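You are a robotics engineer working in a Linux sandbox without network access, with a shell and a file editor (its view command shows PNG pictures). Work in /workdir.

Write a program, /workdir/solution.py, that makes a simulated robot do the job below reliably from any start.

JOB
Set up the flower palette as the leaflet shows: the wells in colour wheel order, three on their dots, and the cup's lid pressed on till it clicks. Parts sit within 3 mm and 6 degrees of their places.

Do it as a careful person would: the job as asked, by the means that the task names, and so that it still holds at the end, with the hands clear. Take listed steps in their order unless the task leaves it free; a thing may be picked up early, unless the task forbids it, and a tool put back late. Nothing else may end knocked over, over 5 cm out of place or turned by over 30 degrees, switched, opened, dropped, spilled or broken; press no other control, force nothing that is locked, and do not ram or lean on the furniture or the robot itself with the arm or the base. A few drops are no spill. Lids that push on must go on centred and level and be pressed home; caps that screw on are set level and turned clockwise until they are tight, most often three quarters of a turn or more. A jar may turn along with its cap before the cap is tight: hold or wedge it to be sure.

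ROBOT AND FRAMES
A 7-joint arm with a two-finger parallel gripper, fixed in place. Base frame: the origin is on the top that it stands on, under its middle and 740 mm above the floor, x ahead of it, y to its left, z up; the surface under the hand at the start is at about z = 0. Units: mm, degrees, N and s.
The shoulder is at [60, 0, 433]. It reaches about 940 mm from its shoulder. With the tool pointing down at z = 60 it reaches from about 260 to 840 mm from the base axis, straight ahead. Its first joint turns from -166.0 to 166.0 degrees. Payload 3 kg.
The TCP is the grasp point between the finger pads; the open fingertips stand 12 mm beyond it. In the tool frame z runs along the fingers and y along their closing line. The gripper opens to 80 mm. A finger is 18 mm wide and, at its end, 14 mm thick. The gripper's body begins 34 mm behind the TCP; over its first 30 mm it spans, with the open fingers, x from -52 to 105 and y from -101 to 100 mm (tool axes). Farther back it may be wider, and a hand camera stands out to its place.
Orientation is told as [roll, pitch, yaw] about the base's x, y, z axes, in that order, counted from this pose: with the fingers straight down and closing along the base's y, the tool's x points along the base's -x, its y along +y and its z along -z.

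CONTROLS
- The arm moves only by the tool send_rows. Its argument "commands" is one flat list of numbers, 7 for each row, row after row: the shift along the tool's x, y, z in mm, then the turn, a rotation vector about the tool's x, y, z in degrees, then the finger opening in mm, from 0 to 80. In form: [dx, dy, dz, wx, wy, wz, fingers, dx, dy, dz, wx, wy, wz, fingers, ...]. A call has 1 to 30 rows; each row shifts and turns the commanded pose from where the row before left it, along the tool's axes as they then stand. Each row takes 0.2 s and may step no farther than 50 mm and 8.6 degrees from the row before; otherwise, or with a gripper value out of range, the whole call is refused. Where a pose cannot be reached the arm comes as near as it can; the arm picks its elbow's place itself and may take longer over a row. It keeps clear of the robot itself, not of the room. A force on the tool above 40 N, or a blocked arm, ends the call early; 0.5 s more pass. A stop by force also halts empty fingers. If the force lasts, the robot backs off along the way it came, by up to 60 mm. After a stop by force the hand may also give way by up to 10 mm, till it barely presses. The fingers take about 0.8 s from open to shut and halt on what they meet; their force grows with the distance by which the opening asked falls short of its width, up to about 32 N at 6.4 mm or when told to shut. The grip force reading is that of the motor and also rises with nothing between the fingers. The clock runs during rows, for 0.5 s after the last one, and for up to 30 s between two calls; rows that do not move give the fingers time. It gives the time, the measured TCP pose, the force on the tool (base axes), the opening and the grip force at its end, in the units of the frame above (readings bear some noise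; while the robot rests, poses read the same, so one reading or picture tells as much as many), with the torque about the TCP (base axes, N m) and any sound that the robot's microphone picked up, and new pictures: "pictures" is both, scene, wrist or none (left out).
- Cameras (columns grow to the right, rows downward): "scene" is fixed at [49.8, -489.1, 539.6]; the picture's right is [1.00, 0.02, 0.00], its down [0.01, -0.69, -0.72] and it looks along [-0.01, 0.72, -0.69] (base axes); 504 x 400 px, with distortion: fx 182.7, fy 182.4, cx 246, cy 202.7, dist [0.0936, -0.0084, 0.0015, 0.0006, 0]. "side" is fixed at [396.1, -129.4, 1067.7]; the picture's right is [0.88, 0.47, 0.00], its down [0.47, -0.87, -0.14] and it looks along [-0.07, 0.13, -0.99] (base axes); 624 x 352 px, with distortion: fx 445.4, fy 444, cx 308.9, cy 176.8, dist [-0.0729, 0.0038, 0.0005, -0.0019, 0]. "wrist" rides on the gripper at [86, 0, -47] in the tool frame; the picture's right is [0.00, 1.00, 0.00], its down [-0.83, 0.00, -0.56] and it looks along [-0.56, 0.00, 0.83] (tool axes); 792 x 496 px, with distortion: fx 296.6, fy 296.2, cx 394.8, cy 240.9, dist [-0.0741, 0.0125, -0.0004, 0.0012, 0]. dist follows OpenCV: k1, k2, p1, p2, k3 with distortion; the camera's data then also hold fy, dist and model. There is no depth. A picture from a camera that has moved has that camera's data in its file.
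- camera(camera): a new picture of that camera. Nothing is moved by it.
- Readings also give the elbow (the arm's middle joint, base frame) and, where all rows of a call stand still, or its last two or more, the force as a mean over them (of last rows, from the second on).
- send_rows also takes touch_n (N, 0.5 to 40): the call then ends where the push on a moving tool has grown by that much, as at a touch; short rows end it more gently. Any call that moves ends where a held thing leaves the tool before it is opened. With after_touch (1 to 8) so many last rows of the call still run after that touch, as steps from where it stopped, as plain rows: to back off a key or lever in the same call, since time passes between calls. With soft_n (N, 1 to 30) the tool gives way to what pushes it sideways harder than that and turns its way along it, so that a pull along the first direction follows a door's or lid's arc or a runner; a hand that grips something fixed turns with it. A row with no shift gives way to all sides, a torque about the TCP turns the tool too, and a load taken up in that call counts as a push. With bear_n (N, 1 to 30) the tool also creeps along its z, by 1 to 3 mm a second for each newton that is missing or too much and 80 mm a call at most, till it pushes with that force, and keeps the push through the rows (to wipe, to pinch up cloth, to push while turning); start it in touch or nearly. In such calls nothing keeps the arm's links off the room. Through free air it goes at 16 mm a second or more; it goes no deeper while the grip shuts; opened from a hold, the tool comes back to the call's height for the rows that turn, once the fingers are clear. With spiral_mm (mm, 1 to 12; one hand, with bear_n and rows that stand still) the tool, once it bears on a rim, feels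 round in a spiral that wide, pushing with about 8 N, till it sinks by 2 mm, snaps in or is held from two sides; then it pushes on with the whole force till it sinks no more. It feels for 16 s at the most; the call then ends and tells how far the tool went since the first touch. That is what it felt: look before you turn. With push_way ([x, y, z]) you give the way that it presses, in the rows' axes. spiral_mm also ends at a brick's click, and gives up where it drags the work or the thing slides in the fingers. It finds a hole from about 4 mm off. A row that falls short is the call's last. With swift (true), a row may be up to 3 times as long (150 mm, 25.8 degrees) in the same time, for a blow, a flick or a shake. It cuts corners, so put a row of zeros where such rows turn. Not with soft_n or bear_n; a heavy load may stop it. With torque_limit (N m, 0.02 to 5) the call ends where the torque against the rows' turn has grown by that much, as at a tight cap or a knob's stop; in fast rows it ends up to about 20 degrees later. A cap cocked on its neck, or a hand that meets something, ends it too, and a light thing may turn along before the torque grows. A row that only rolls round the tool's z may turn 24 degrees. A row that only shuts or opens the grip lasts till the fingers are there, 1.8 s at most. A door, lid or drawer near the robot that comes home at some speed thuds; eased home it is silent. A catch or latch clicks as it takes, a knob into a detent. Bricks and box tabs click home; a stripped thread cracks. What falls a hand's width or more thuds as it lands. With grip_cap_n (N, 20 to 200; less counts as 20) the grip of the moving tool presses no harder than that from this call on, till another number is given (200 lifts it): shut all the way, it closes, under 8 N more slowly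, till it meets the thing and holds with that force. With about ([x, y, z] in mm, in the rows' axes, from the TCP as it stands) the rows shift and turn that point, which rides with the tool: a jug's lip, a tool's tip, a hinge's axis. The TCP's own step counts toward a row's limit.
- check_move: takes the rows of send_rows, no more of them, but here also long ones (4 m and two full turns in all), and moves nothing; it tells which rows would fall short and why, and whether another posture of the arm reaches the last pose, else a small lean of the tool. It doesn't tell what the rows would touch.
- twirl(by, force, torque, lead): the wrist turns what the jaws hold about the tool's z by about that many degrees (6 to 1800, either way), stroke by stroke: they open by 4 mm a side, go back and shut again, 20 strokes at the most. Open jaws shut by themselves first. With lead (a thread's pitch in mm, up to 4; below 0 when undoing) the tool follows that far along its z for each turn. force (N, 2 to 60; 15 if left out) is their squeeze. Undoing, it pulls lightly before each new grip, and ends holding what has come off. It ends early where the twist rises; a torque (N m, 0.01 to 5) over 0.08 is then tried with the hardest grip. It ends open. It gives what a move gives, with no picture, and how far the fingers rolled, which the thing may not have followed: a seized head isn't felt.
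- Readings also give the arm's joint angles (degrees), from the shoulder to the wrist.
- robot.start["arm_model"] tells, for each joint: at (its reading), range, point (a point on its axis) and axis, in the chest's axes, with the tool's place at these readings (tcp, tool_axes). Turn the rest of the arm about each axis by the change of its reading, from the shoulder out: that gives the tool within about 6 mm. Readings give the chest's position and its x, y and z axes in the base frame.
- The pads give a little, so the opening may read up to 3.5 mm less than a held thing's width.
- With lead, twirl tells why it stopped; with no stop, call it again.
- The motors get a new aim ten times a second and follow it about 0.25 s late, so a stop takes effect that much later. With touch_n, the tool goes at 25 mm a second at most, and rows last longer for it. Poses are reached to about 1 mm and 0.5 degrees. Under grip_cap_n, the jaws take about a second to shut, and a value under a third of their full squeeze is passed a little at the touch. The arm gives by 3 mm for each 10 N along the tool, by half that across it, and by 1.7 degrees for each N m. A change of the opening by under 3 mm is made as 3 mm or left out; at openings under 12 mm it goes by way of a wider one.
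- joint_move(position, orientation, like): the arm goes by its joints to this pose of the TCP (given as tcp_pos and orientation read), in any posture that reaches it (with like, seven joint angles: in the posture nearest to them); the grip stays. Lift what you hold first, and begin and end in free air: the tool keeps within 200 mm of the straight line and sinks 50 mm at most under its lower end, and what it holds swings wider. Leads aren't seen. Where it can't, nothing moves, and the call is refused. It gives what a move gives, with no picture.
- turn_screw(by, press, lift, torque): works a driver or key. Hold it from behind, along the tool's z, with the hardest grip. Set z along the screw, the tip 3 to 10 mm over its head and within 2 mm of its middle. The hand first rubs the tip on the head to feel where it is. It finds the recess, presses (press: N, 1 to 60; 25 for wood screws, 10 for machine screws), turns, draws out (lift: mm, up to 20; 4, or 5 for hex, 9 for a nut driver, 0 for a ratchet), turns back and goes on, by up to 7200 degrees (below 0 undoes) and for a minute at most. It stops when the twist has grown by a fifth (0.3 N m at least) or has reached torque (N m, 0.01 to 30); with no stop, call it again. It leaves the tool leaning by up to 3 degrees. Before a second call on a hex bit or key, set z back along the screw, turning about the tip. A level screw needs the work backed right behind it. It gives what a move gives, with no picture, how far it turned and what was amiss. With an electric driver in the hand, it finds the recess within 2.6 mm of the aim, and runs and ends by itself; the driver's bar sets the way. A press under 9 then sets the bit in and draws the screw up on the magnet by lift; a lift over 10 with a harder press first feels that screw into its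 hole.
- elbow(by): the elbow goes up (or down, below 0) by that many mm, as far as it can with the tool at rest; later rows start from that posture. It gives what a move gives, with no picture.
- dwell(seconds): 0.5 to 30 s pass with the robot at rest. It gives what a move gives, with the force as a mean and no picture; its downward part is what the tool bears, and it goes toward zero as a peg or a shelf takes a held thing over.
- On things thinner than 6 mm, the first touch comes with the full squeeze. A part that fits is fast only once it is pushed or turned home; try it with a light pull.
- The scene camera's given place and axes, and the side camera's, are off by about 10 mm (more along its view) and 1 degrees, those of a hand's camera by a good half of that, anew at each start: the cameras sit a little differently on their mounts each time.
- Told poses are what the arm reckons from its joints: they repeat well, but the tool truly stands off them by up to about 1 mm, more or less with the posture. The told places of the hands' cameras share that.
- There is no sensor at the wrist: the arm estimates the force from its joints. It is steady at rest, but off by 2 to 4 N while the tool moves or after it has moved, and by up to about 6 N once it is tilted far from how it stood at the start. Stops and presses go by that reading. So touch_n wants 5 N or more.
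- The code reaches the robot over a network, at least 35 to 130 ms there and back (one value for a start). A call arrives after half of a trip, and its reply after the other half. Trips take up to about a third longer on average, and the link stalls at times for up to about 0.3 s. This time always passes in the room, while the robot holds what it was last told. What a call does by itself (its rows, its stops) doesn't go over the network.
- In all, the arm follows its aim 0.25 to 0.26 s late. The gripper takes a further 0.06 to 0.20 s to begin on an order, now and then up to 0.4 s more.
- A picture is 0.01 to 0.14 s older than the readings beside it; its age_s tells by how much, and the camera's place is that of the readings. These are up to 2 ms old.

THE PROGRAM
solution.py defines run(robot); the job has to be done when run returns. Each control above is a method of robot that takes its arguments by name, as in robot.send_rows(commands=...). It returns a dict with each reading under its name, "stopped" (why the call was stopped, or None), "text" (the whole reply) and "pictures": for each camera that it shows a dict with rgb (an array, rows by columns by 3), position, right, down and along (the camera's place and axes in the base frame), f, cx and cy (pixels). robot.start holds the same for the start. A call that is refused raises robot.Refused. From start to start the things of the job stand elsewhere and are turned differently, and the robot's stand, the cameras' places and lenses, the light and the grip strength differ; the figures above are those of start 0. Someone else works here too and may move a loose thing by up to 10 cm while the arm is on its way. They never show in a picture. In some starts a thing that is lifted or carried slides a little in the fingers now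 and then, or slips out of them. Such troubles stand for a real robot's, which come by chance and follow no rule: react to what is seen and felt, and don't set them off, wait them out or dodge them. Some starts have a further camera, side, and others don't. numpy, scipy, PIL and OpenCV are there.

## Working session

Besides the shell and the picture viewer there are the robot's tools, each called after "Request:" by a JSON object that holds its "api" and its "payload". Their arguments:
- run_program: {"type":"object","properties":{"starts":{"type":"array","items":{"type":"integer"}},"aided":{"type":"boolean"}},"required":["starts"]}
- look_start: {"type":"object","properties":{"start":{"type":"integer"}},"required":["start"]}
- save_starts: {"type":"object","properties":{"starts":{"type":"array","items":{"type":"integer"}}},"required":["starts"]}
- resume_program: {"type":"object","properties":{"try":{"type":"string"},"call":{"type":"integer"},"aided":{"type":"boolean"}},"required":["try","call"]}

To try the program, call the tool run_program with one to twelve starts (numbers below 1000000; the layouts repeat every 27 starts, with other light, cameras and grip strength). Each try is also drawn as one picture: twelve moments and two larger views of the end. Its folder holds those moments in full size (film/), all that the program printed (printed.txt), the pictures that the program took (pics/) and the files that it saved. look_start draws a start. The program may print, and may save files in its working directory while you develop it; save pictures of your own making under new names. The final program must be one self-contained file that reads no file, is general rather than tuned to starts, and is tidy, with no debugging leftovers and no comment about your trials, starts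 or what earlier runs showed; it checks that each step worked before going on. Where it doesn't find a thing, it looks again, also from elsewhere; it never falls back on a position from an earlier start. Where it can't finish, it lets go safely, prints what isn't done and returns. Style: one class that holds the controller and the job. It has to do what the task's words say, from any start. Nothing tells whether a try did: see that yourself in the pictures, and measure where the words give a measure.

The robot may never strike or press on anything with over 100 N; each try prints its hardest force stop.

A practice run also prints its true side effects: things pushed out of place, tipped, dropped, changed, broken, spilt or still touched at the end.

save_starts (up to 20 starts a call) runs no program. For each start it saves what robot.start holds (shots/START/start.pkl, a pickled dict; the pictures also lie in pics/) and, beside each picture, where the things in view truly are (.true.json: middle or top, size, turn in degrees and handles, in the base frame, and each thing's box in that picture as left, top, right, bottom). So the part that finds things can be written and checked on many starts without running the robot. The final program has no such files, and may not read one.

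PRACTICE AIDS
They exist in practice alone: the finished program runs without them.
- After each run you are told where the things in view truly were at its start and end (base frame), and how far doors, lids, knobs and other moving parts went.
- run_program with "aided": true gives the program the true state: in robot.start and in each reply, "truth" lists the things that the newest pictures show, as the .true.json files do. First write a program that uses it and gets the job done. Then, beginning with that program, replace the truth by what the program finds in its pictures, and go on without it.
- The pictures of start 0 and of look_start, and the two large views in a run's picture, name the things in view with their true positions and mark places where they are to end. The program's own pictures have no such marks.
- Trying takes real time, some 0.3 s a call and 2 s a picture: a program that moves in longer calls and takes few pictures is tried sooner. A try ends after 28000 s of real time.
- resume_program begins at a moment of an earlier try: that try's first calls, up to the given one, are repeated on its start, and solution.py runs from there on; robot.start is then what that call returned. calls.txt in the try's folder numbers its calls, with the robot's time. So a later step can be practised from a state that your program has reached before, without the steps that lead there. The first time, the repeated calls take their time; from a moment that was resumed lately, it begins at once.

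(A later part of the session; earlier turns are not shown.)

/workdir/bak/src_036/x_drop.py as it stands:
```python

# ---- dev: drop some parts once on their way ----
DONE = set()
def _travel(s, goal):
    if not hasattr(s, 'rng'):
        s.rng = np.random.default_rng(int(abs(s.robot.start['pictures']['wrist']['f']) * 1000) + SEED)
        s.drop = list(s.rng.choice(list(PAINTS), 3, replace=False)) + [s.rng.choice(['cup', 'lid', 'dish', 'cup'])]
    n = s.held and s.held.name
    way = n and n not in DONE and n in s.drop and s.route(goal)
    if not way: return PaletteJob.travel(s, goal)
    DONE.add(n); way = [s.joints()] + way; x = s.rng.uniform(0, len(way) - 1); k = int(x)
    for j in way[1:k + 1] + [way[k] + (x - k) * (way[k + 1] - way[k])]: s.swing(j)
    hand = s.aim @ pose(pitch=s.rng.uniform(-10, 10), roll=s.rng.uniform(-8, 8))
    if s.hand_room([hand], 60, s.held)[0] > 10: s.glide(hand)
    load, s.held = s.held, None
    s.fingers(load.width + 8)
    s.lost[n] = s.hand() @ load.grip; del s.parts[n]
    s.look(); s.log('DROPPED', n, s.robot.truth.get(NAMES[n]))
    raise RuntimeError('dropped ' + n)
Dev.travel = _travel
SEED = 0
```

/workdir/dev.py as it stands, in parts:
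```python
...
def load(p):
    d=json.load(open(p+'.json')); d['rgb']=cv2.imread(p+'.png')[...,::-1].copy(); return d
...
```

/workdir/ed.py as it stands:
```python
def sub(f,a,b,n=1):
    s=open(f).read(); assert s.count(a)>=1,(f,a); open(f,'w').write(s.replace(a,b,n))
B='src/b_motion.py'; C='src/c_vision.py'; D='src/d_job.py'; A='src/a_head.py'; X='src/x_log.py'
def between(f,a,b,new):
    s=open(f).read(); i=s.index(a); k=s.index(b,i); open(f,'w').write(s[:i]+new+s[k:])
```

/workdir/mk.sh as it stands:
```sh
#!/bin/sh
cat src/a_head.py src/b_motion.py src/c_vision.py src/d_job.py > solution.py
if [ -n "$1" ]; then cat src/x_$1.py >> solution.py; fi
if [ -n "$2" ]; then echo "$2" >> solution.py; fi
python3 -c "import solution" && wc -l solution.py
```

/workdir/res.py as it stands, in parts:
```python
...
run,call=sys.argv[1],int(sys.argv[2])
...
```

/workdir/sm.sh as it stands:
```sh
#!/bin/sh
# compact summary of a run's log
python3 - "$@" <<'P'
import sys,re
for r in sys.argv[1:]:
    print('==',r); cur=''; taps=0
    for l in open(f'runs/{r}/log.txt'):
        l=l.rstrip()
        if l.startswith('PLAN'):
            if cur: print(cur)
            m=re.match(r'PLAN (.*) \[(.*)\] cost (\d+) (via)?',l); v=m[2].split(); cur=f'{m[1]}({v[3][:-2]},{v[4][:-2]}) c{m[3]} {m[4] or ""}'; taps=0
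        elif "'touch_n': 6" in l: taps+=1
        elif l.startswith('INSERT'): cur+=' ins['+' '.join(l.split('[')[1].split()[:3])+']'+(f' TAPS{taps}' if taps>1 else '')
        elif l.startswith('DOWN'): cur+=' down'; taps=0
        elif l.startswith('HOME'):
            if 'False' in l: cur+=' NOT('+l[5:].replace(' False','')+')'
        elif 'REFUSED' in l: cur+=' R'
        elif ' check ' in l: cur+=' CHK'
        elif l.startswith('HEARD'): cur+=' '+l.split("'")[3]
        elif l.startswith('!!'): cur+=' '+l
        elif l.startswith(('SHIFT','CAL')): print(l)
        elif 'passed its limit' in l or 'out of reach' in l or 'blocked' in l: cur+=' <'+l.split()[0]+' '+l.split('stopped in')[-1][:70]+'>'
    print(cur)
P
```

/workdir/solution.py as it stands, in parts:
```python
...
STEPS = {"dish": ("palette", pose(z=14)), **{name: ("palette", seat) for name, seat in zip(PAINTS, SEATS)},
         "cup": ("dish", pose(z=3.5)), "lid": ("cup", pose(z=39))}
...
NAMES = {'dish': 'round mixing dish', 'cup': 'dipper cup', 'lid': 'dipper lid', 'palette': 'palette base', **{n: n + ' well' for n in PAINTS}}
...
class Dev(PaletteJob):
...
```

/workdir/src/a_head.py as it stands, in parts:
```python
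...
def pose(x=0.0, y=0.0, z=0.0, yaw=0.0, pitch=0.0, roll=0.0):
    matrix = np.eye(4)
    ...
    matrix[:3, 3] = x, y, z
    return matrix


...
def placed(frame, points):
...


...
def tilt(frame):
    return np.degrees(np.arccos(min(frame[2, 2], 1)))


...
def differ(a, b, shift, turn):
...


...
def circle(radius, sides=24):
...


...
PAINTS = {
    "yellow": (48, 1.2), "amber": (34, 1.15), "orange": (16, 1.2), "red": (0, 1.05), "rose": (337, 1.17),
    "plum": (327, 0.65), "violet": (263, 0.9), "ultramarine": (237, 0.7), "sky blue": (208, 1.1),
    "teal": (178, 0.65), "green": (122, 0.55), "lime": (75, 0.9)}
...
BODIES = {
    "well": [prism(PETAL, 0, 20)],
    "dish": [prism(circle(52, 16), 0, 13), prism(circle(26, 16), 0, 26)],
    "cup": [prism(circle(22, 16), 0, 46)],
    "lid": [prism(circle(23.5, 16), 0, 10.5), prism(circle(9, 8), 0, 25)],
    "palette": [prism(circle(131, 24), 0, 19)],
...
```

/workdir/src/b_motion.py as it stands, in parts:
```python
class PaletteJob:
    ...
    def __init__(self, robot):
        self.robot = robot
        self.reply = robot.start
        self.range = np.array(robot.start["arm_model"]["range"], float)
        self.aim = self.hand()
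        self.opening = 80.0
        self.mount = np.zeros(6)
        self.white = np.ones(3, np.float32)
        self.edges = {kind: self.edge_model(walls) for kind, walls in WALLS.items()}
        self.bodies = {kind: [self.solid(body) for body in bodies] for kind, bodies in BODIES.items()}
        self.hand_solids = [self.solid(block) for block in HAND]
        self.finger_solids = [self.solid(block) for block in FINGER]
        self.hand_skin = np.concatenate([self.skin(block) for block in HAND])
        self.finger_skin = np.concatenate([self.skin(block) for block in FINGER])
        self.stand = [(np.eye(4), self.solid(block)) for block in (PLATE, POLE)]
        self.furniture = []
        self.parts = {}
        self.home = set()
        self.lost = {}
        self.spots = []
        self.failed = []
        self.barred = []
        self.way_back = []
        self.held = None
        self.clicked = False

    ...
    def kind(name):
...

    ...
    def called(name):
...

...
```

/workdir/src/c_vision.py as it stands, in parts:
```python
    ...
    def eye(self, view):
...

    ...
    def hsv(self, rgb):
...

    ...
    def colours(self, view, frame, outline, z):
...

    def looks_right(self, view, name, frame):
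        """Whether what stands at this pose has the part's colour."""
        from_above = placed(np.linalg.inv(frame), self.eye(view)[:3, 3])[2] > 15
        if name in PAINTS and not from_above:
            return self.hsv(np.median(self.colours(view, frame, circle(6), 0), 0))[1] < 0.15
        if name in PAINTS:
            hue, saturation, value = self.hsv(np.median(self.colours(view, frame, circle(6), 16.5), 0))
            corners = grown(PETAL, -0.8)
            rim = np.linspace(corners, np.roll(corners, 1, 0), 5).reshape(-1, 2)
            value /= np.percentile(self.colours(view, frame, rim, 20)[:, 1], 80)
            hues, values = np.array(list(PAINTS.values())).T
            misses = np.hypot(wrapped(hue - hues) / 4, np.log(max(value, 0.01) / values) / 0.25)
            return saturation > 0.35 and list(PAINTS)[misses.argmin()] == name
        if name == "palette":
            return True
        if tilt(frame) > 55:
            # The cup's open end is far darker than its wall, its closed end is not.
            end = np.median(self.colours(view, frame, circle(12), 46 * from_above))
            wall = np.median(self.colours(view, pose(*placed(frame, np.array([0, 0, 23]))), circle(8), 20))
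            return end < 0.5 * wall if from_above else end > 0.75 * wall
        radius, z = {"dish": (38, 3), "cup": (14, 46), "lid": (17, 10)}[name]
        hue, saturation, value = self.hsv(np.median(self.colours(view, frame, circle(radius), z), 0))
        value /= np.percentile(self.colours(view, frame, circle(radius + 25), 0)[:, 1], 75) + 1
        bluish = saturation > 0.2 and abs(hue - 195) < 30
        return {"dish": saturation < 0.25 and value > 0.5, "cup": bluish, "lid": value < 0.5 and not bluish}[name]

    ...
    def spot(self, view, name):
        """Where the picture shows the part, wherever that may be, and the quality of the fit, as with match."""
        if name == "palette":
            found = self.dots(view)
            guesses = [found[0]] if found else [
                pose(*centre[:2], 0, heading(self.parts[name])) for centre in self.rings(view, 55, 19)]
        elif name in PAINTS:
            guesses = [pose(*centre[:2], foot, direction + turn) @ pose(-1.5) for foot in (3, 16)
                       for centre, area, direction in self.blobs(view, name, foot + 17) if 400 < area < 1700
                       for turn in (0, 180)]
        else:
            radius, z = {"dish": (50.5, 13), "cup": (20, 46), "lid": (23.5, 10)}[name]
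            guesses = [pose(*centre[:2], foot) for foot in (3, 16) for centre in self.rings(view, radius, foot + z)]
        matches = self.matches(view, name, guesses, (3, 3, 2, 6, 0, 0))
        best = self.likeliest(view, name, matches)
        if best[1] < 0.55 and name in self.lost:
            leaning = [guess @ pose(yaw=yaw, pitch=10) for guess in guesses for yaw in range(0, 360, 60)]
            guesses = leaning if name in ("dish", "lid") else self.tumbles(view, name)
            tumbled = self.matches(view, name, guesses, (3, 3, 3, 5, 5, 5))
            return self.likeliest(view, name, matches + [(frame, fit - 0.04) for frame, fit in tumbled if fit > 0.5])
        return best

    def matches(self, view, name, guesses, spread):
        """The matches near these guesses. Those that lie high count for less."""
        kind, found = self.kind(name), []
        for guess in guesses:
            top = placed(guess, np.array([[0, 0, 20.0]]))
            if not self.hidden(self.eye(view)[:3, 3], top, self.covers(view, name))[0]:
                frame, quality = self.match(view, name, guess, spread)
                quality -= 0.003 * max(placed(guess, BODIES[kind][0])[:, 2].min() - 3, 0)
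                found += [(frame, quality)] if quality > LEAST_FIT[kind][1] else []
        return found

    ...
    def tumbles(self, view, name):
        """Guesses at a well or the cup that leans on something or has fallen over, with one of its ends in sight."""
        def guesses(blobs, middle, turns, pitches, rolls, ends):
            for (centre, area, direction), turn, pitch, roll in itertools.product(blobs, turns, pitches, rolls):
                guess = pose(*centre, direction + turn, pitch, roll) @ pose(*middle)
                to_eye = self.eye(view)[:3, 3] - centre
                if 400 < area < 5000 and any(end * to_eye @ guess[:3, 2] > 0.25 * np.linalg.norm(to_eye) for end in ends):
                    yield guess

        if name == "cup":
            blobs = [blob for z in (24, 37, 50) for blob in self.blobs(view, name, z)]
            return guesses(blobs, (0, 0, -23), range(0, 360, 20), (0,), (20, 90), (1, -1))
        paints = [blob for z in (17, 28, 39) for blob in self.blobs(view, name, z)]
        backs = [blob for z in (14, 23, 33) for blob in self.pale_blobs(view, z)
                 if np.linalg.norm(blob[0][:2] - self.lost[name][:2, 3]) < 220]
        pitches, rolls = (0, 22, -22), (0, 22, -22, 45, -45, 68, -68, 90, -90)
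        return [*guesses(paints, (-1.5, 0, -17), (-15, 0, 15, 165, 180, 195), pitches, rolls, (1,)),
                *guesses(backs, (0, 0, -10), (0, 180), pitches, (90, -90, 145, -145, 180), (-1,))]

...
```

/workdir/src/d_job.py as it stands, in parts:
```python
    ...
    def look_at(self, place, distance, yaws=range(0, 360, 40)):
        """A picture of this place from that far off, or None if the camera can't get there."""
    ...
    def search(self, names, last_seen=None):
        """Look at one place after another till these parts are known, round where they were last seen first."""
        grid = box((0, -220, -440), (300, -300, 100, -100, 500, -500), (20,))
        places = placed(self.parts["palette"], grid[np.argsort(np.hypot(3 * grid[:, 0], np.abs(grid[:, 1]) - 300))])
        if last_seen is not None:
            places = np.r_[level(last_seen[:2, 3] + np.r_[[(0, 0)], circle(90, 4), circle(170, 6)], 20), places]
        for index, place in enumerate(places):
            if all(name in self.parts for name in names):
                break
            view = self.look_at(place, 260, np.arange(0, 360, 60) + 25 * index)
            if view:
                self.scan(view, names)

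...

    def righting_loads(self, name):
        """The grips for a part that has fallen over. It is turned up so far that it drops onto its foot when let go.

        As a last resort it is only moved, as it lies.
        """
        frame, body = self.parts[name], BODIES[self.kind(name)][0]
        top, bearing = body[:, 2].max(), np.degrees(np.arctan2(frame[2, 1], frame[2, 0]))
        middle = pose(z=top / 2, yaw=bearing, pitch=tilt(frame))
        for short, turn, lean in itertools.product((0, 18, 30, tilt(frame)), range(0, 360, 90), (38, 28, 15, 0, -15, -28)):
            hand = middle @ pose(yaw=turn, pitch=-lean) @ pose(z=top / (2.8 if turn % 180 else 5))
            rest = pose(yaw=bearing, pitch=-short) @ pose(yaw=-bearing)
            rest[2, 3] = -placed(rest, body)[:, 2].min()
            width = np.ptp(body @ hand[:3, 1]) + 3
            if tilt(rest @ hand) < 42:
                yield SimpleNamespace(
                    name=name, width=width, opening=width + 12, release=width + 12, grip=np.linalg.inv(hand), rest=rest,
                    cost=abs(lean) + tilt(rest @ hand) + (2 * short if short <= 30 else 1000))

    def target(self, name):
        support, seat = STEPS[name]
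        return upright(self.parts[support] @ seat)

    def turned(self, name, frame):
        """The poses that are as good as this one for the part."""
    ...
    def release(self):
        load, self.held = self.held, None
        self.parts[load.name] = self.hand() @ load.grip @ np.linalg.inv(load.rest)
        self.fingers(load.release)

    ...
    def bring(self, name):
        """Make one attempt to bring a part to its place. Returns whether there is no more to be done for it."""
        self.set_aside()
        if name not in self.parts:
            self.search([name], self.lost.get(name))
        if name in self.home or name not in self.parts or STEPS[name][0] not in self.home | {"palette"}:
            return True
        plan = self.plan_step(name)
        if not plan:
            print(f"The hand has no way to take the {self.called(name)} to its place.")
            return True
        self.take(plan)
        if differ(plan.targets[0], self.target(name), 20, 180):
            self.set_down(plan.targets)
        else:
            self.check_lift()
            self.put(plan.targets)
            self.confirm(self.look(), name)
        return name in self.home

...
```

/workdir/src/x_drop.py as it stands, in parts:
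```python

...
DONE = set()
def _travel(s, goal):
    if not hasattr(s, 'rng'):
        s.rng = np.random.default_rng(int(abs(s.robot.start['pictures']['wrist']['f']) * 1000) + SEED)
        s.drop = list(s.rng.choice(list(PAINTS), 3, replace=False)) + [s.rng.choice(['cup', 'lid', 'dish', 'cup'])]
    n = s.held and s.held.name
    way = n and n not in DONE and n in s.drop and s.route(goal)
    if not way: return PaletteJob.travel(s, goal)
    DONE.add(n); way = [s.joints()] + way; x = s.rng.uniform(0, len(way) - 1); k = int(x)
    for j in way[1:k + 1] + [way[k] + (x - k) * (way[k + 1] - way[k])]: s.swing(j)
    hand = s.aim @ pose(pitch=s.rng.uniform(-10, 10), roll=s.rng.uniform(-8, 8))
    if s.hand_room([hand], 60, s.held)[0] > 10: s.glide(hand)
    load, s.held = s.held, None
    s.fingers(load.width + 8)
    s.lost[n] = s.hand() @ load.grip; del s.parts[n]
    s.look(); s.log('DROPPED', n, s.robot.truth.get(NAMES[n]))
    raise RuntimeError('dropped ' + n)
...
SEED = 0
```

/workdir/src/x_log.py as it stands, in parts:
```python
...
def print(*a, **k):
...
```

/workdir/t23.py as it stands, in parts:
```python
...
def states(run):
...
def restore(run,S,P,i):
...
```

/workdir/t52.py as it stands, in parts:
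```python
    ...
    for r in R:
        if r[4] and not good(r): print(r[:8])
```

```bash
cat /tmp/bash_jobs.1000/f04d95dbc428/stdout | cut -c1-400
```

```text
212
right 58 [0.56  0.627 0.73  0.813] time [ 4.82535589 11.45476496 23.44517422]
never [('5_start0', 'cup', 90), ('5_start1', 'orange', 26), ('5_start1', 'yellow', 90), ('5_start2', 'cup', 90), ('5_start2', 'sky blue', 90), ('5_start2', 'yellow', 48), ('5_start3', 'green', 180), ('5_start3', 'rose', 90), ('5_start3', 'sky blue', 90), ('5_start8', 'sky blue', 90), ('5_start8', 'violet', 90), ('5_start8', 'yellow', 36), ('6_start11', 'red', 180), ('6_start14', 'red', 90), ('6_st
('035_start0', 18, 'yellow', 90, np.float64(0.76), 86, 155, 'yellow well 90 86')
('035_start0', 20, 'yellow', 90, np.float64(0.71), 53, 145, 'yellow well 90 53')
('035_start0', 21, 'yellow', 90, np.float64(0.77), 200, 147, 'palette base 0 92')
('035_start0', 22, 'yellow', 90, np.float64(0.73), 135, 170, 'round mixing dish 0 95')
('035_start0', 61, 'rose', 180, np.float64(0.76), 110, 138, 'orange well 9 82')
('035_start0', 63, 'rose', 180, np.float64(0.67), 114, 142, 'orange well 9 86')
('035_start0', 65, 'rose', 180, np.float64(0.74), 6, 158, 'rose well 180 6')
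('035_start0', 142, 'green', 180, np.float64(0.68), 193, 155, 'violet well 0 48')
('035_start0', 161, 'green', 180, np.float64(0.82), 123, 178, 'rose well 180 0')
('035_start0', 162, 'green', 180, np.float64(0.75), 120, 157, 'rose well 180 8')
('035_start1', 29, 'yellow', 90, np.float64(0.7), 136, 153, 'palette base 0 92')
('035_start1', 30, 'yellow', 90, np.float64(0.71), 135, 153, 'round mixing dish 0 96')
('035_start1', 31, 'yellow', 90, np.float64(0.75), 55, 157, 'yellow well 90 55')
('035_start1', 32, 'yellow', 90, np.float64(0.75), 55, 154, 'yellow well 90 55')
('035_start1', 33, 'yellow', 90, np.float64(0.7), 135, 151, 'round mixing dish 0 92')
('035_start1', 76, 'orange', 26, np.float64(0.73), 136, 156, 'round mixing dish 0 95')
('035_start1', 77, 'orange', 26, np.float64(0.74), 188, 149, 'rose well 180 5')
('035_start1', 78, 'orange', 26, np.float64(0.68), 188, 177, 'rose well 180 6')
('035_start1', 79, 'orange', 26, np.float64(0.75), 133, 147, 'round mixing dish 0 96')
('035_start1', 80, 'orange', 26, np.float64(0.74), 50, 170, 'orange well 26 50')
('035_start1', 76, 'rose', 180, np.float64(0.73), 133, 156, 'round mixing dish 0 95')
('035_start1', 77, 'rose', 180, np.float64(0.74), 5, 149, 'rose well 180 5')
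('035_start1', 79, 'rose', 180, np.float64(0.75), 131, 147, 'round mixing dish 0 96')
('035_start1', 80, 'rose', 180, np.float64(0.74), 168, 170, 'orange well 26 50')
('035_start1', 112, 'violet', 90, np.float64(0.74), 145, 144, 'red well 0 46')
('035_start1', 113, 'violet', 90, np.float64(0.69), 142, 146, 'plum well 0 48')
('035_start1', 114, 'violet', 90, np.float64(0.72), 150, 149, 'amber well 0 47')
('035_start1', 116, 'violet', 90, np.float64(0.65), 149, 154, 'amber well 0 48')
('035_start1', 181, 'green', 180, np.float64(0.74), 5, 158, 'green well 180 5')
('035_start1', 241, 'violet', 90, np.float64(0.64), 152, 177, 'rose well 180 8')
('035_start1', 242, 'violet', 90, np.float64(0.48), 12, 88, 'violet well 90 12')
('035_start1', 243, 'violet', 90, np.float64(0.73), 150, 177, 'rose well 180 5')
('035_start1', 244, 'violet', 90, np.float64(0.69), 147, 179, 'rose well 180 1')
('035_start10', 21, 'yellow', 33, np.float64(0.77), 87, 153, 'yellow well 33 87')
('035_start10', 23, 'yellow', 33, np.float64(0.77), 83, 148, 'yellow well 33 83')
('035_start10', 24, 'yellow', 33, np.float64(0.79), 51, 148, 'yellow well 33 51')
('035_start2', 16, 'yellow', 48, np.float64(0.77), 101, 150, 'round mixing dish 0 94')
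('035_start2', 17, 'yellow', 48, np.float64(0.66), 102, 150, 'palette base 0 93')
('035_start2', 46, 'rose', 90, np.float64(0.7), 96, 135, 'round mixing dish 0 96')
('035_start2', 48, 'rose', 90, np.float64(0.66), 100, 138, 'yellow well 0 94')
('035_start2', 49, 'rose', 90, np.float64(0.74), 140, 145, 'yellow well 0 51')
('035_start2', 50, 'rose', 90, np.float64(0.73), 142, 169, 'yellow well 0 51')
('035_start2', 180, 'sky blue', 90, np.float64(0.68), 152, 160, 'teal well 0 44')
('035_start2', 181, 'sky blue', 90, np.float64(0.6), 127, 135, 'teal well 0 36')
('035_start2', 183, 'sky blue', 90, np.float64(0.65), 158, 160, 'ultramarine well 0 47')
('035_start2', 184, 'sky blue', 90, np.float64(0.71), 156, 154, 'teal well 0 44')
('035_start2', 194, 'sky blue', 90, np.float64(0.5), 165, 176, 'red well 0 24')
('035_start2', 195, 'sky blue', 90, np.float64(0.48), 118, 86, 'rose well 0 34')
('035_start3', 19, 'yellow', 147, np.float64(0.77), 100, 149, 'palette base 0 97')
('035_start3', 22, 'yellow', 147, np.float64(0.73), 58, 153, 'yellow well 147 58')
('035_start3', 73, 'rose', 90, np.float64(0.83), 102, 165, 'yellow well 147 3')
('035_start3', 74, 'rose', 90, np.float64(0.64), 97, 144, 'round mixing dish 0 97')
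('035_start3', 75, 'rose', 90, np.float64(0.8), 101, 149, 'yellow well 147 1')
('035_start3', 76, 'rose', 90, np.float64(0.83), 101, 149, 'yellow well 147 0')
('035_start3', 77, 'rose', 90, np.float64(0.78), 103, 150, 'yellow well 147 3')
('035_start3', 121, 'green', 180, np.float64(0.78), 174, 147, 'teal well 0 47')
('035_start3', 122, 'green', 180, np.float64(0.83), 94, 149, 'yellow well 147 0')
('035_start3', 123, 'green', 180, np.float64(0.76), 94, 148, 'yellow well 147 0')
('035_start3', 124, 'green', 180, np.float64(0.77), 175, 147, 'teal well 0 48')
('035_start3', 125, 'green', 180, np.float64(0.83), 93, 149, 'yellow well 147 1')
('035_start3', 225, 'sky blue', 90, np.float64(0.74), 43, 146, 'yellow well 147 2')
('035_start3', 227, 'sky blue', 90, np.float64(0.74), 41, 150, 'yellow well 147 2')
('035_start3', 228, 'sky blue', 90, np.float64(0.64), 63, 177, 'teal well 0 48')
('035_start3', 231, 'sky blue', 90, np.float64(0.64), 41, 151, 'yellow well 147 5')
('035_start3', 232, 'sky blue', 90, np.float64(0.73), 57, 143, 'teal well 0 48')
('035_start8', 24, 'yellow', 36, np.float64(0.79), 153, 150, 'round mixing dish 0 92')
('035_start8', 25, 'yellow', 36, np.float64(0.76), 109, 173, 'round mixing dish 0 94')
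('035_start8', 26, 'yellow', 36, np.float64(0.74), 106, 144, 'round mixing dish 0 99')
('035_start8', 55, 'rose', 143, np.float64(0.81), 53, 148, 'rose well 143 53')
('035_start8', 56, 'rose', 143, np.float64(0.76), 50, 169, 'rose well 143 50')
('035_start8', 58, 'rose', 143, np.float64(0.77), 54, 146, 'rose well 143 54')
('035_start8', 59, 'rose', 143, np.float64(0.78), 212, 151, 'round mixing dish 0 88')
('035_start8', 85, 'violet', 90, np.float64(0.48), 7, 174, 'violet well 90 7')
('035_start8', 86, 'violet', 90, np.float64(0.53), 7, 134, 'violet well 90 7')
('035_start8', 89, 'violet', 90, np.float64(0.47), 9, 155, 'violet well 90 9')
('035_start8', 154, 'sky blue', 90, np.float64(0.79), 187, 152, 'amber well 0 48')
('035_start8', 167, 'sky blue', 90, np.float64(0.8), 64, 141, 'rose well 144 3')
('035_start8', 168, 'sky blue', 90, np.float64(0.74), 160, 170, 'plum well 0 44')
('035_start8', 176, 'sky blue', 90, np.float64(0.78), 161, 177, 'plum well 0 45')
('035_start8', 177, 'sky blue', 90, np.float64(0.76), 73, 146, 'rose well 144 11')
('036_start11', 113, 'red', 180, np.float64(0.72), 153, 143, 'palette base 0 95')
('036_start11', 114, 'red', 180, np.float64(0.69), 134, 134, 'sky blue well 0 103')
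('036_start11', 115, 'red', 180, np.float64(0.69), 4, 158, 'red well 180 4')
('036_start11', 116, 'red', 180, np.float64(0.83), 163, 155, 'yellow well 0 49')
('036_start11', 117, 'red', 180, np.float64(0.75), 161, 176, 'yellow well 0 51')
('036_start13', 45, 'red', 180, np.float64(0.77), 155, 147, 'yellow well 0 54')
('036_start13', 47, 'red', 180, np.float64(0.8), 160, 144, 'yellow well 0 50')
('036_start13', 48, 'red', 180, np.float64(0.76), 157, 173, 'yellow well 0 52')
('036_start14', 41, 'red', 90, np.float64(0.82), 123, 149, 'round mixing dish 0 95')
('036_start14', 42, 'red', 90, np.float64(0.66), 127, 142, 'palette base 0 92')
('036_start14', 43, 'red', 90, np.float64(0.79), 123, 149, 'yellow well 0 95')
('036_start14', 44, 'red', 90, np.float64(0.73), 127, 162, 'round mixing dish 0 92')
('036_start14', 45, 'red', 90, np.float64(0.5), 14, 137, 'red well 90 14')
('036_start14', 71, 'plum', 90, np.float64(0.75), 115, 153, 'round mixing dish 0 94')
('036_start14', 72, 'plum', 90, np.float64(0.77), 101, 173, 'yellow well 0 53')
('036_start14', 73, 'plum', 90, np.float64(0.76), 73, 165, 'plum well 90 73')
('036_start14', 74, 'plum', 90, np.float64(0.79), 74, 153, 'plum well 90 74')
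('036_start14', 110, 'sky blue', 90, np.float64(0.75), 137, 153, 'yellow well 0 48')
('036_start14', 112, 'sky blue', 90, np.float64(0.72), 100, 147, 'plum well 90 68')
('036_start14', 113, 'sky blue', 90, np.float64(0.77), 97, 147, 'plum well 90 68')
('036_start14', 114, 'sky blue', 90, np.float64(0.72), 131, 163, 'violet well 0 45')
('036_start14', 135, 'sky blue', 90, np.float64(0.6), 210, 145, 'rose well 0 47')
('036_start14', 136, 'sky blue', 90, np.float64(0.5), 191, 135, 'orange well 0 42')
('036_start17', 70, 'plum', 90, np.float64(0.75), 104, 156, 'yellow well 0 49')
('036_start17', 71, 'plum', 90, np.float64(0.75), 106, 147, 'yellow well 0 48')
('036_start17', 72, 'plum', 90, np.float64(0.77), 67, 150, 'plum well 90 67')
('036_start17', 73, 'plum', 90, np.float64(0.73), 123, 162, 'palette base 0 93')
('036_start17', 74, 'plum', 90, np.float64(0.68), 71, 164, 'plum well 90 71')
('036_start5', 59, 'red', 90, np.float64(0.66), 127, 148, 'yellow well 0 47')
('036_start5', 60, 'red', 90, np.float64(0.65), 129, 145, 'yellow well 0 46')
('036_start5', 61, 'red', 90, np.float64(0.69), 104, 145, 'yellow well 0 91')
('036_start5', 128, 'plum', 33, np.float64(0.69), 190, 148, 'palette base 0 91')
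('036_start5', 131, 'plum', 33, np.float64(0.63), 92, 164, 'yellow well 0 50')
('036_start5', 132, 'plum', 33, np.float64(0.67), 94, 145, 'yellow well 0 48')
('036_start5', 135, 'plum', 33, np.float64(0.67), 93, 151, 'yellow well 0 48')
('036_start5', 138, 'plum', 33, np.float64(0.68), 94, 151, 'yellow well 0 48')
('036_start9', 39, 'red', 90, np.float64(0.76), 69, 145, 'red well 90 69')
('036_start9', 41, 'red', 90, np.float64(0.7), 70, 147, 'red well 90 70')
('036_start9', 42, 'red', 90, np.float64(0.76), 122, 170, 'round mixing dish 0 93')
('036_start9', 43, 'red', 90, np.float64(0.76), 79, 168, 'red well 90 79')
('036_start9', 54, 'red', 90, np.float64(0.74), 199, 147, 'orange well 0 93')
('036_start9', 64, 'red', 90, np.float64(0.7), 220, 141, 'yellow well 0 93')
('036_start9', 65, 'red', 90, np.float64(0.46), 145, 139, 'plum well 0 36')
('036_start9', 67, 'red', 90, np.float64(0.71), 215, 144, 'palette base 0 96')
('036_start9', 68, 'red', 90, np.float64(0.77), 213, 142, 'round mixing dish 0 95')
('036_start9', 97, 'plum', 180, np.float64(0.77), 77, 155, 'plum well 180 77')
('036_start9', 98, 'plum', 180, np.float64(0.83), 2, 157, 'plum well 180 2')
('036_start9', 100, 'plum', 180, np.float64(0.82), 13, 148, 'plum well 180 13')
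```

```bash
cd /workdir && cat > t53.py <<'E'
# brightness ratio of true and false back-side hits
exec(open('t52.py').read().split("if __name__")[0])
R=pickle.load(open('t52.pkl','rb')); T=[];F=[]; cache={}
for r in R:
    if not r[4] or r[2] not in PAINTS: continue
    if r[0] not in cache: cache={r[0]:states(r[0])}
    S,P=cache[r[0]]; j,v=restore(r[0],S,P,r[1]); f=r[8]
    if placed(np.linalg.inv(f), j.eye(v)[:3,3])[2]>15: continue
    m=pose(*placed(f,np.array([0,0,10.])))
    inner=np.percentile(j.colours(v,m,circle(7),0)[:,1],75); out=np.median(j.colours(v,m,circle(34),0)[:,1])
    w=r[7].split(); true=int(w[-1])<9 and int(w[-2])>60
    (T if true else F).append((round(inner/out,2),r[4]))
print('true',sorted(float(a) for a,b in T)); print('false',sorted(((float(a),float(b)) for a,b in F),reverse=True)[:30],len(F))
E
python3 t53.py
```

```text
Traceback (most recent call last):
  File "/workdir/t53.py", line 2, in <module>
    exec(open('t52.py').read().split("if __name__")[0])
    ~~~~^^^^^^^^^^^^^^^^^^^^^^^^^^^^^^^^^^^^^^^^^^^^^^^
  File "<string>", line 2
    exec(open('t23.py').read().split("
                                     ^
SyntaxError: unterminated string literal (detected at line 2)
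```

```bash
cd /workdir && sed -i '2s/.*/exec(open("t23.py").read().split("if __name__")[0])/' t53.py && python3 t53.py
```

```text
true [1.1699999570846558, 1.2699999809265137, 1.2799999713897705, 1.2899999618530273, 1.2899999618530273, 1.2999999523162842, 1.3300000429153442, 1.399999976158142, 1.440000057220459, 1.440000057220459, 1.4600000381469727, 1.4800000190734863, 1.4800000190734863, 1.5, 1.5, 1.5099999904632568, 1.5199999809265137, 1.5199999809265137, 1.5299999713897705, 1.559999942779541, 1.7300000190734863, 1.7400000095367432, 1.7799999713897705, 1.8300000429153442, 1.850000023841858, 1.899999976158142, 1.899999976158142, 1.9299999475479126, 1.940000057220459, 1.9700000286102295, 1.9800000190734863, 1.9800000190734863, 2.0, 2.009999990463257, 2.0399999618530273, 2.0399999618530273, 2.0399999618530273, 2.049999952316284, 2.049999952316284, 2.059999942779541, 2.0799999237060547, 2.119999885559082, 2.1500000953674316, 2.1700000762939453, 2.180000066757202, 2.180000066757202, 2.200000047683716, 2.2200000286102295, 2.2300000190734863, 2.25, 2.25, 2.259999990463257, 2.299999952316284, 2.309999942779541, 2.440000057220459, 2.4600000381469727, 2.4700000286102295, 2.549999952316284, 2.799999952316284, 2.8399999141693115]
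false [(2.359999895095825, 0.82), (2.0, 0.47), (1.9800000190734863, 0.76), (1.7999999523162842, 0.5), (1.649999976158142, 0.46), (1.6100000143051147, 0.48), (1.3799999952316284, 0.5), (1.3799999952316284, 0.48), (1.340000033378601, 0.64), (1.2999999523162842, 0.79), (1.2899999618530273, 0.78), (1.2799999713897705, 0.74), (1.2799999713897705, 0.73), (1.2599999904632568, 0.75), (1.2599999904632568, 0.65), (1.2599999904632568, 0.5), (1.25, 0.72), (1.2400000095367432, 0.78), (1.2400000095367432, 0.73), (1.2400000095367432, 0.71), (1.2300000190734863, 0.76), (1.2300000190734863, 0.76), (1.2300000190734863, 0.76), (1.2300000190734863, 0.74), (1.2300000190734863, 0.73), (1.2300000190734863, 0.73), (1.2200000286102295, 0.83), (1.2200000286102295, 0.77), (1.2100000381469727, 0.82), (1.2100000381469727, 0.76)] 103
```

```bash
cd /workdir && python3 - <<'E'
from ed import *
sub(A,'np.arccos(min(frame[2, 2], 1))','np.arccos(np.clip(frame[2, 2], -1, 1))')
sub(C,'''        if name in PAINTS and not from_above:
            return self.hsv(np.median(self.colours(view, frame, circle(6), 0), 0))[1] < 0.15
''','''        if name in PAINTS and not from_above:
            # A well's back is white, while an empty seat, which has the same outline, is grey.
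            middle = pose(*placed(frame, np.array([0, 0, 10])))
            body, ground = (np.median(self.colours(view, middle, circle(radius), 0)) for radius in (7, 34))
            least = 1.1 if differ(middle, self.parts["palette"], 140, 180) else 1.5
            return body > least * ground and self.hsv(np.median(self.colours(view, frame, circle(6), 0), 0))[1] < 0.15
''')
sub(C,'Those that lie high count for less.','Those that lie high or aslant count for less.')
sub(C,'''[:, 2].min() - 3, 0)
''','''[:, 2].min() - 3, 0)
                quality -= 0.08 * abs(np.sin(np.radians(2 * tilt(frame))))
''')
sub(C,'if fit > 0.5])','if fit > 0.54])')
s=open('t52.py').read().replace("if r[4] and not good(r): print(r[:8])","if r[4] and not good(r) and not (int(r[7].split()[-1])<9 and abs(int(r[7].split()[-2])-r[6])<15): print(r[0][2:],*r[1:8])")
open('t52.py','w').write(s)
E
timeout 3000 python3 t52.py > t52.out 2>&1; cat t52.out
```

```text
Still running in the background as job /tmp/bash_jobs.1000/dc15ef544d71 (pid 9861).
```

```bash
cd /workdir && cat t52.out
```

```text
212
right 86 [0.54 0.57 0.68 0.78] time [ 5.04104948 12.56293373 24.28557467]
never [('5_start0', 'cup', 90), ('5_start1', 'orange', 26), ('5_start1', 'yellow', 90), ('5_start2', 'cup', 90), ('5_start2', 'sky blue', 90), ('5_start2', 'yellow', 48), ('5_start3', 'green', 180), ('5_start3', 'rose', 90), ('5_start3', 'sky blue', 90), ('5_start8', 'violet', 90), ('6_start17', 'plum', 90), ('6_start5', 'plum', 33)] 39
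5_start0 20 yellow 90 0.57 8 155 yellow well 90 8
5_start0 65 rose 180 0.68 6 158 rose well 180 6
5_start3 73 rose 90 0.8 102 165 yellow well 147 3
5_start8 168 sky blue 90 0.58 82 88 rose well 144 18
5_start8 177 sky blue 90 0.69 73 146 rose well 144 11
6_start14 43 red 90 0.5 140 153 lime well 0 84
6_start14 114 sky blue 90 0.52 18 170 sky blue well 90 18
6_start5 135 plum 33 0.4 9 0 plum well 33 9
6_start5 138 plum 33 0.4 9 0 plum well 33 9
6_start9 42 red 90 0.51 13 147 red well 90 13
6_start9 100 plum 180 0.75 13 148 plum well 180 13
```

```bash
cd /workdir && python3 - <<'E'
from ed import *
between(D,'''    def righting_loads(self, name):''','''    def target(self, name):''','''    def righting_loads(self, name):
        """The grips for a part that has fallen over. It is turned up so far that it drops onto its foot when let go.

        One that is upside down is first turned onto its side. Where the fingers have no room, it is moved as it lies.
        """
        frame, body = self.parts[name], BODIES[self.kind(name)][0]
        slant, bearings, shorts = tilt(frame), [np.degrees(np.arctan2(frame[2, 1], frame[2, 0]))], (0, 18, 30)
        if slant > 120:
            slant, bearings, shorts = 180, (90, -90), (90, 100, 110)
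        met = sum(not differ(barred, frame, 40, 180) for barred in self.barred)
        for bearing, short, turn, lean in itertools.product(
                bearings, (*shorts, slant), range(0, 360, 90), (38, 28, 15, 0, -15, -28)):
            middle = pose(z=body[:, 2].max() / 2, yaw=bearing, pitch=slant)
            hand = middle @ pose(yaw=turn, pitch=-lean) @ pose(z=15 if turn % 180 and slant < 180 else 8)
            rest = pose(yaw=bearing, pitch=-short) @ pose(yaw=-bearing)
            rest[2, 3] = -placed(rest, body)[:, 2].min()
            width = np.ptp(body @ hand[:3, 1]) + 3
            cost = abs(lean) + tilt(rest @ hand) + (2 * (short % 90) if short in shorts else 600 / (1 + 3 * met))
            if tilt(rest @ hand) < 42:
                yield SimpleNamespace(name=name, width=width, opening=width + 12, release=width + 12,
                                      grip=np.linalg.inv(hand), rest=rest, cost=cost)

''')
sub(D,'''        self.parts[load.name] = self.hand() @ load.grip @ np.linalg.inv(load.rest)
''','''        frame = self.hand() @ load.grip
        self.parts[load.name] = frame if tilt(frame) > 45 else frame @ np.linalg.inv(load.rest)
''')
sub(C,'''np.linalg.norm(blob[0][:2] - self.lost[name][:2, 3]) < 220]''','''not differ(pose(*blob[0]), self.parts.get(name, self.lost[name]), 220, 180)]''')
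sub(D,'''            print(f"The hand has no way to take the {self.called(name)} to its place.")
            return True
''','''            self.lost[name] = self.parts.pop(name)
            raise RuntimeError(f"the hand has no way to take the {self.called(name)} to its place")
''')
sub(D,'''            view = self.look_at(place, 260, np.arange(0, 360, 60) + 25 * index)
''','''            distance = 190 if last_seen is not None and not index else 260
            view = self.look_at(place, distance, np.arange(0, 360, 60) + next(self.headings))
''')
sub(B,'''        self.lost = {}
''','''        self.lost = {}
        self.headings = itertools.count(0, 25)
''')
s=open('src/x_drop.py').read()
s=s.replace("s.rng = np.random.default_rng(int(abs(s.robot.start['pictures']['wrist']['f']) * 1000) + SEED)","s.rng = np.random.default_rng(int(abs(s.robot.start['pictures']['wrist']['cx'] * 1e3 + s.robot.start['pictures']['scene']['position'][0]) * 1000) + SEED)")
s=s.replace("list(s.rng.choice(list(PAINTS), 3, replace=False)) + [s.rng.choice(['cup', 'lid', 'dish', 'cup'])]","list(s.rng.choice(list(PAINTS), 2, replace=False)) + [s.rng.choice(['cup', 'lid', 'dish', 'none'])]")
open('src/x_drop.py','w').write(s)
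E
cat res.py; cat t45.py; ./mk.sh && python3 mock.py 9 21
```

```text
"""dev: build solution.py to go on from a saved state:  python3 res.py RUN CALL [names to forget]"""
import sys,pickle,subprocess,numpy as np
run,call=sys.argv[1],int(sys.argv[2])
S=pickle.load(open(f'runs/{run}/states.pkl','rb'))
s=[x for x in S if x['n']<=call][-1]
spots=[]
first={}
for x in S:
    if x['n']<=call and x['held'] and x['held']['name'] not in first: first[x['held']['name']]=x['parts'][x['held']['name']]
spots=[v.tolist() for v in first.values() if v[2,3]<8]
R=dict(parts={k:v.tolist() for k,v in s['parts'].items() if k not in sys.argv[3:]},mount=s['mount'].tolist(),white=s['white'].tolist(),foot=s['foot'].tolist(),home=sorted(s['home']),spots=spots)
subprocess.run(['./mk.sh','log'])
open('solution.py','a').write(f'''
R = {R!r}
def _survey(s):
    s.parts = {{k: np.array(v) for k, v in R['parts'].items()}}; s.mount = np.array(R['mount']); s.white = np.array(R['white'], np.float32)
    s.furnish(np.array(R['foot'])); s.home = set(R['home']); s.spots = [np.array(v) for v in R['spots']]
    s.opening = 60.0; s.lost = {{n: s.hand() for n in {sys.argv[3:]!r}}}
    return [s.look()]
Dev.survey = _survey
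Dev.make_room = lambda s, v: None
_init = Dev.__init__
def _i(s, robot):
    robot.start.setdefault('arm_model', dict(range={pickle.load(open('shots/0/start.pkl','rb'))['arm_model']['range']!r}))
    _init(s, robot)
Dev.__init__ = _i
''')
print(s['n'],sorted(s['home']),len(spots))
exec(open('t23.py').read().split("if __name__")[0])
def six(T): return np.round(np.r_[T[:3,3],Rotation.from_matrix(T[:3,:3]).as_euler('ZYX',degrees=True)]).astype(int)
for run,name,lo,hi in (('031_start114','orange',113,140),('029_start37','cup',394,450)):
    S,P=states(run); first={}
    for x in S:
        if x['n']<=lo and x['held']: first.setdefault(x['held']['name'],x['parts'][x['held']['name']])
    for i,s in enumerate(S):
        if lo<s['n']<hi:
            j,v=restore(run,S,P,i); j.parts.pop(name,None); j.dropped={name}; j.spots=list(first.values()); t=time.time()
            f,q=j.spot(v,name)
            if q:
                j.parts[name]=f; p=j.plan_step(name)
                print(name,s['n'],'q%.2f'%q,six(f),p and (six(p.take.hand),'rest',round(tilt(p.load.rest)),round(p.cost),round(p.load.width)),'%.1fs'%(time.time()-t))
1395 solution.py
== 9
The palette is set up.
  t 469 calls 300 pics 122 cpu 8 ['cal6']
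== 21
The palette is set up.
  t 588 calls 375 pics 131 cpu 11 ['cal6', 'amber:via(-0,-25)', 'unreach', 'violet:via(-0,-25)', 'unreach', 'teal:via(-0,-25)']
```

```bash
cd /workdir && tail -3 runs/036_start13/calls.txt && python3 res.py 036_start13 637 dish red "sky blue" && python3 -m py_compile solution.py
```

```text
635 1042.4 s send_rows
636 1048.8 s joint_move
637 1049.6 s send_rows
1470 solution.py
637 ['amber', 'green', 'lime', 'orange', 'plum', 'rose', 'teal', 'ultramarine', 'violet', 'yellow'] 13
```

```bash
cd /workdir && python3 - <<'E'
s=open('res.py').read()
s=s.replace("subprocess.run(","NAMES = {'dish': 'round mixing dish', 'cup': 'dipper cup', 'lid': 'dipper lid'}\nR['lost']={n:list(s['truth'][NAMES.get(n,n+' well')]['centre']) for n in sys.argv[3:]} if s['truth'] else {}\nsubprocess.run(")
s=s.replace("s.lost = {{n: s.hand() for n in {sys.argv[3:]!r}}}","s.lost = {{n: pose(*R['lost'][n]) if R['lost'] else s.hand() for n in {sys.argv[3:]!r}}}")
s=s.replace("Dev.make_room = ","_search = Dev.search\nDev.search = lambda s, names, last=None: None if names is STEPS else _search(s, names, last)\nDev.make_room = ")
open('res.py','w').write(s)
E
python3 res.py 036_start13 637 dish red "sky blue" && python3 -m py_compile solution.py && tail -14 solution.py | cut -c1-150
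```

```text
1470 solution.py
637 ['amber', 'green', 'lime', 'orange', 'plum', 'rose', 'teal', 'ultramarine', 'violet', 'yellow'] 13
def _survey(s):
    s.parts = {k: np.array(v) for k, v in R['parts'].items()}; s.mount = np.array(R['mount']); s.white = np.array(R['white'], np.float32)
    s.furnish(np.array(R['foot'])); s.home = set(R['home']); s.spots = [np.array(v) for v in R['spots']]
    s.opening = 60.0; s.lost = {n: pose(*R['lost'][n]) if R['lost'] else s.hand() for n in ['dish', 'red', 'sky blue']}
    return [s.look()]
Dev.survey = _survey
_search = Dev.search
Dev.search = lambda s, names, last=None: None if names is STEPS else _search(s, names, last)
Dev.make_room = lambda s, v: None
_init = Dev.__init__
def _i(s, robot):
    robot.start.setdefault('arm_model', dict(range=[[-164.0, 164.0], [-99.0, 99.0], [-164.0, 164.0], [6.0, 174.0], [-164.0, 164.0], [-33.0, 179.0], [-
    _init(s, robot)
Dev.__init__ = _i
```

Request:
{"api": "resume_program", "payload": {"try": "036_start13", "call": 637, "aided": true}}

```text
start 13: the program ran to its end; ended at 1398 s after 217 calls; force stops 0; side effects: none; picture: runs/037_start13/film.png
truly, at the start (base frame, mm): palette base middle [404.0, -11.0, 10.0], turned -133.0 degrees; yellow well middle [605.0, 180.0, 14.0], turned -147.0 degrees; amber well middle [131.0, -152.0, 14.0], turned -146.0 degrees; orange well middle [496.0, 360.0, 10.0], turned -44.0 degrees; red well middle [613.0, 67.0, 14.0], turned -136.0 degrees; rose well middle [657.0, 232.0, 14.0], turned -124.0 degrees; plum well middle [718.0, 172.0, 14.0], turned -137.0 degrees; violet well middle [70.0, -193.0, 14.0], turned -136.0 degrees; ultramarine well middle [596.0, 293.0, 14.0], turned -138.0 degrees; sky blue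 well middle [552.0, 128.0, 14.0], turned -126.0 degrees; teal well middle [193.0, -111.0, 14.0], turned -150.0 degrees; green well middle [491.0, 189.0, 14.0], turned -127.0 degrees; lime well middle [665.0, 119.0, 14.0], turned -140.0 degrees; round mixing dish middle [248.0, -232.0, 17.0], turned 34.0 degrees; dipper cup middle [127.0, -264.0, 27.0], turned 34.0 degrees; dipper lid middle [174.0, -333.0, 17.0], turned 34.0 degrees
truly, at the end (base frame, mm): palette base middle [404.0, -11.0, 10.0], turned -133.0 degrees; yellow well middle [471.0, -76.0, 24.0], turned -133.0 degrees; amber well middle [431.0, -101.0, 24.0], turned -164.0 degrees; orange well middle [382.0, -103.0, 24.0], turned 167.0 degrees; red well middle [340.0, -79.0, 24.0], turned 137.0 degrees; rose well middle [313.0, -39.0, 24.0], turned 107.0 degrees; plum well middle [312.0, 11.0, 24.0], turned 77.0 degrees; violet well middle [336.0, 53.0, 24.0], turned 46.0 degrees; ultramarine well middle [376.0, 79.0, 24.0], turned 17.0 degrees; sky blue well middle [426.0, 81.0, 24.0], turned -14.0 degrees; teal well middle [468.0, 57.0, 24.0], turned -44.0 degrees; green well middle [493.0, 16.0, 24.0], turned -73.0 degrees; lime well middle [494.0, -33.0, 24.0], turned -103.0 degrees; round mixing dish middle [403.0, -11.0, 27.0], turned 61.0 degrees; dipper cup middle [404.0, -11.0, 41.0], turned 110.0 degrees; dipper lid middle [404.0, -11.0, 70.0], turned 111.0 degrees
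A step didn't work: the red well was not where it had been.
The palette is set up.
t 1398.4 calls 217
```

```bash
cd /workdir && cp -r src bak/src_037 && ./sm.sh 037_start13 | cut -c1-200 && ./mk.sh log && cat src/x_drop.py >> solution.py && python3 -m py_compile solution.py
```

```text
== 037_start13
dish(0,0) c97  ins[-0.8 -0.2 -0.8]
red(-180,0) c717 via down
red(90,38) c378 via down
red(89,68) c714 via !! A step didn't work: the red well was not where it had been.
red(-84,51) c399 via down
red(180,10) c183  ins[-0.5 -0.0 0.1]
sky blue(0,0) c104 via down
sky blue(0,0) c84  ins[-0.5 -0.3 0.6]
cup(0,-20) c134  ins[-0.3 -0.4 0.6]
lid(0,0) c92  ins[0.2 0.2 1.5] snap !! The palette is set up. !! t 1398.4 calls 217
1470 solution.py
```

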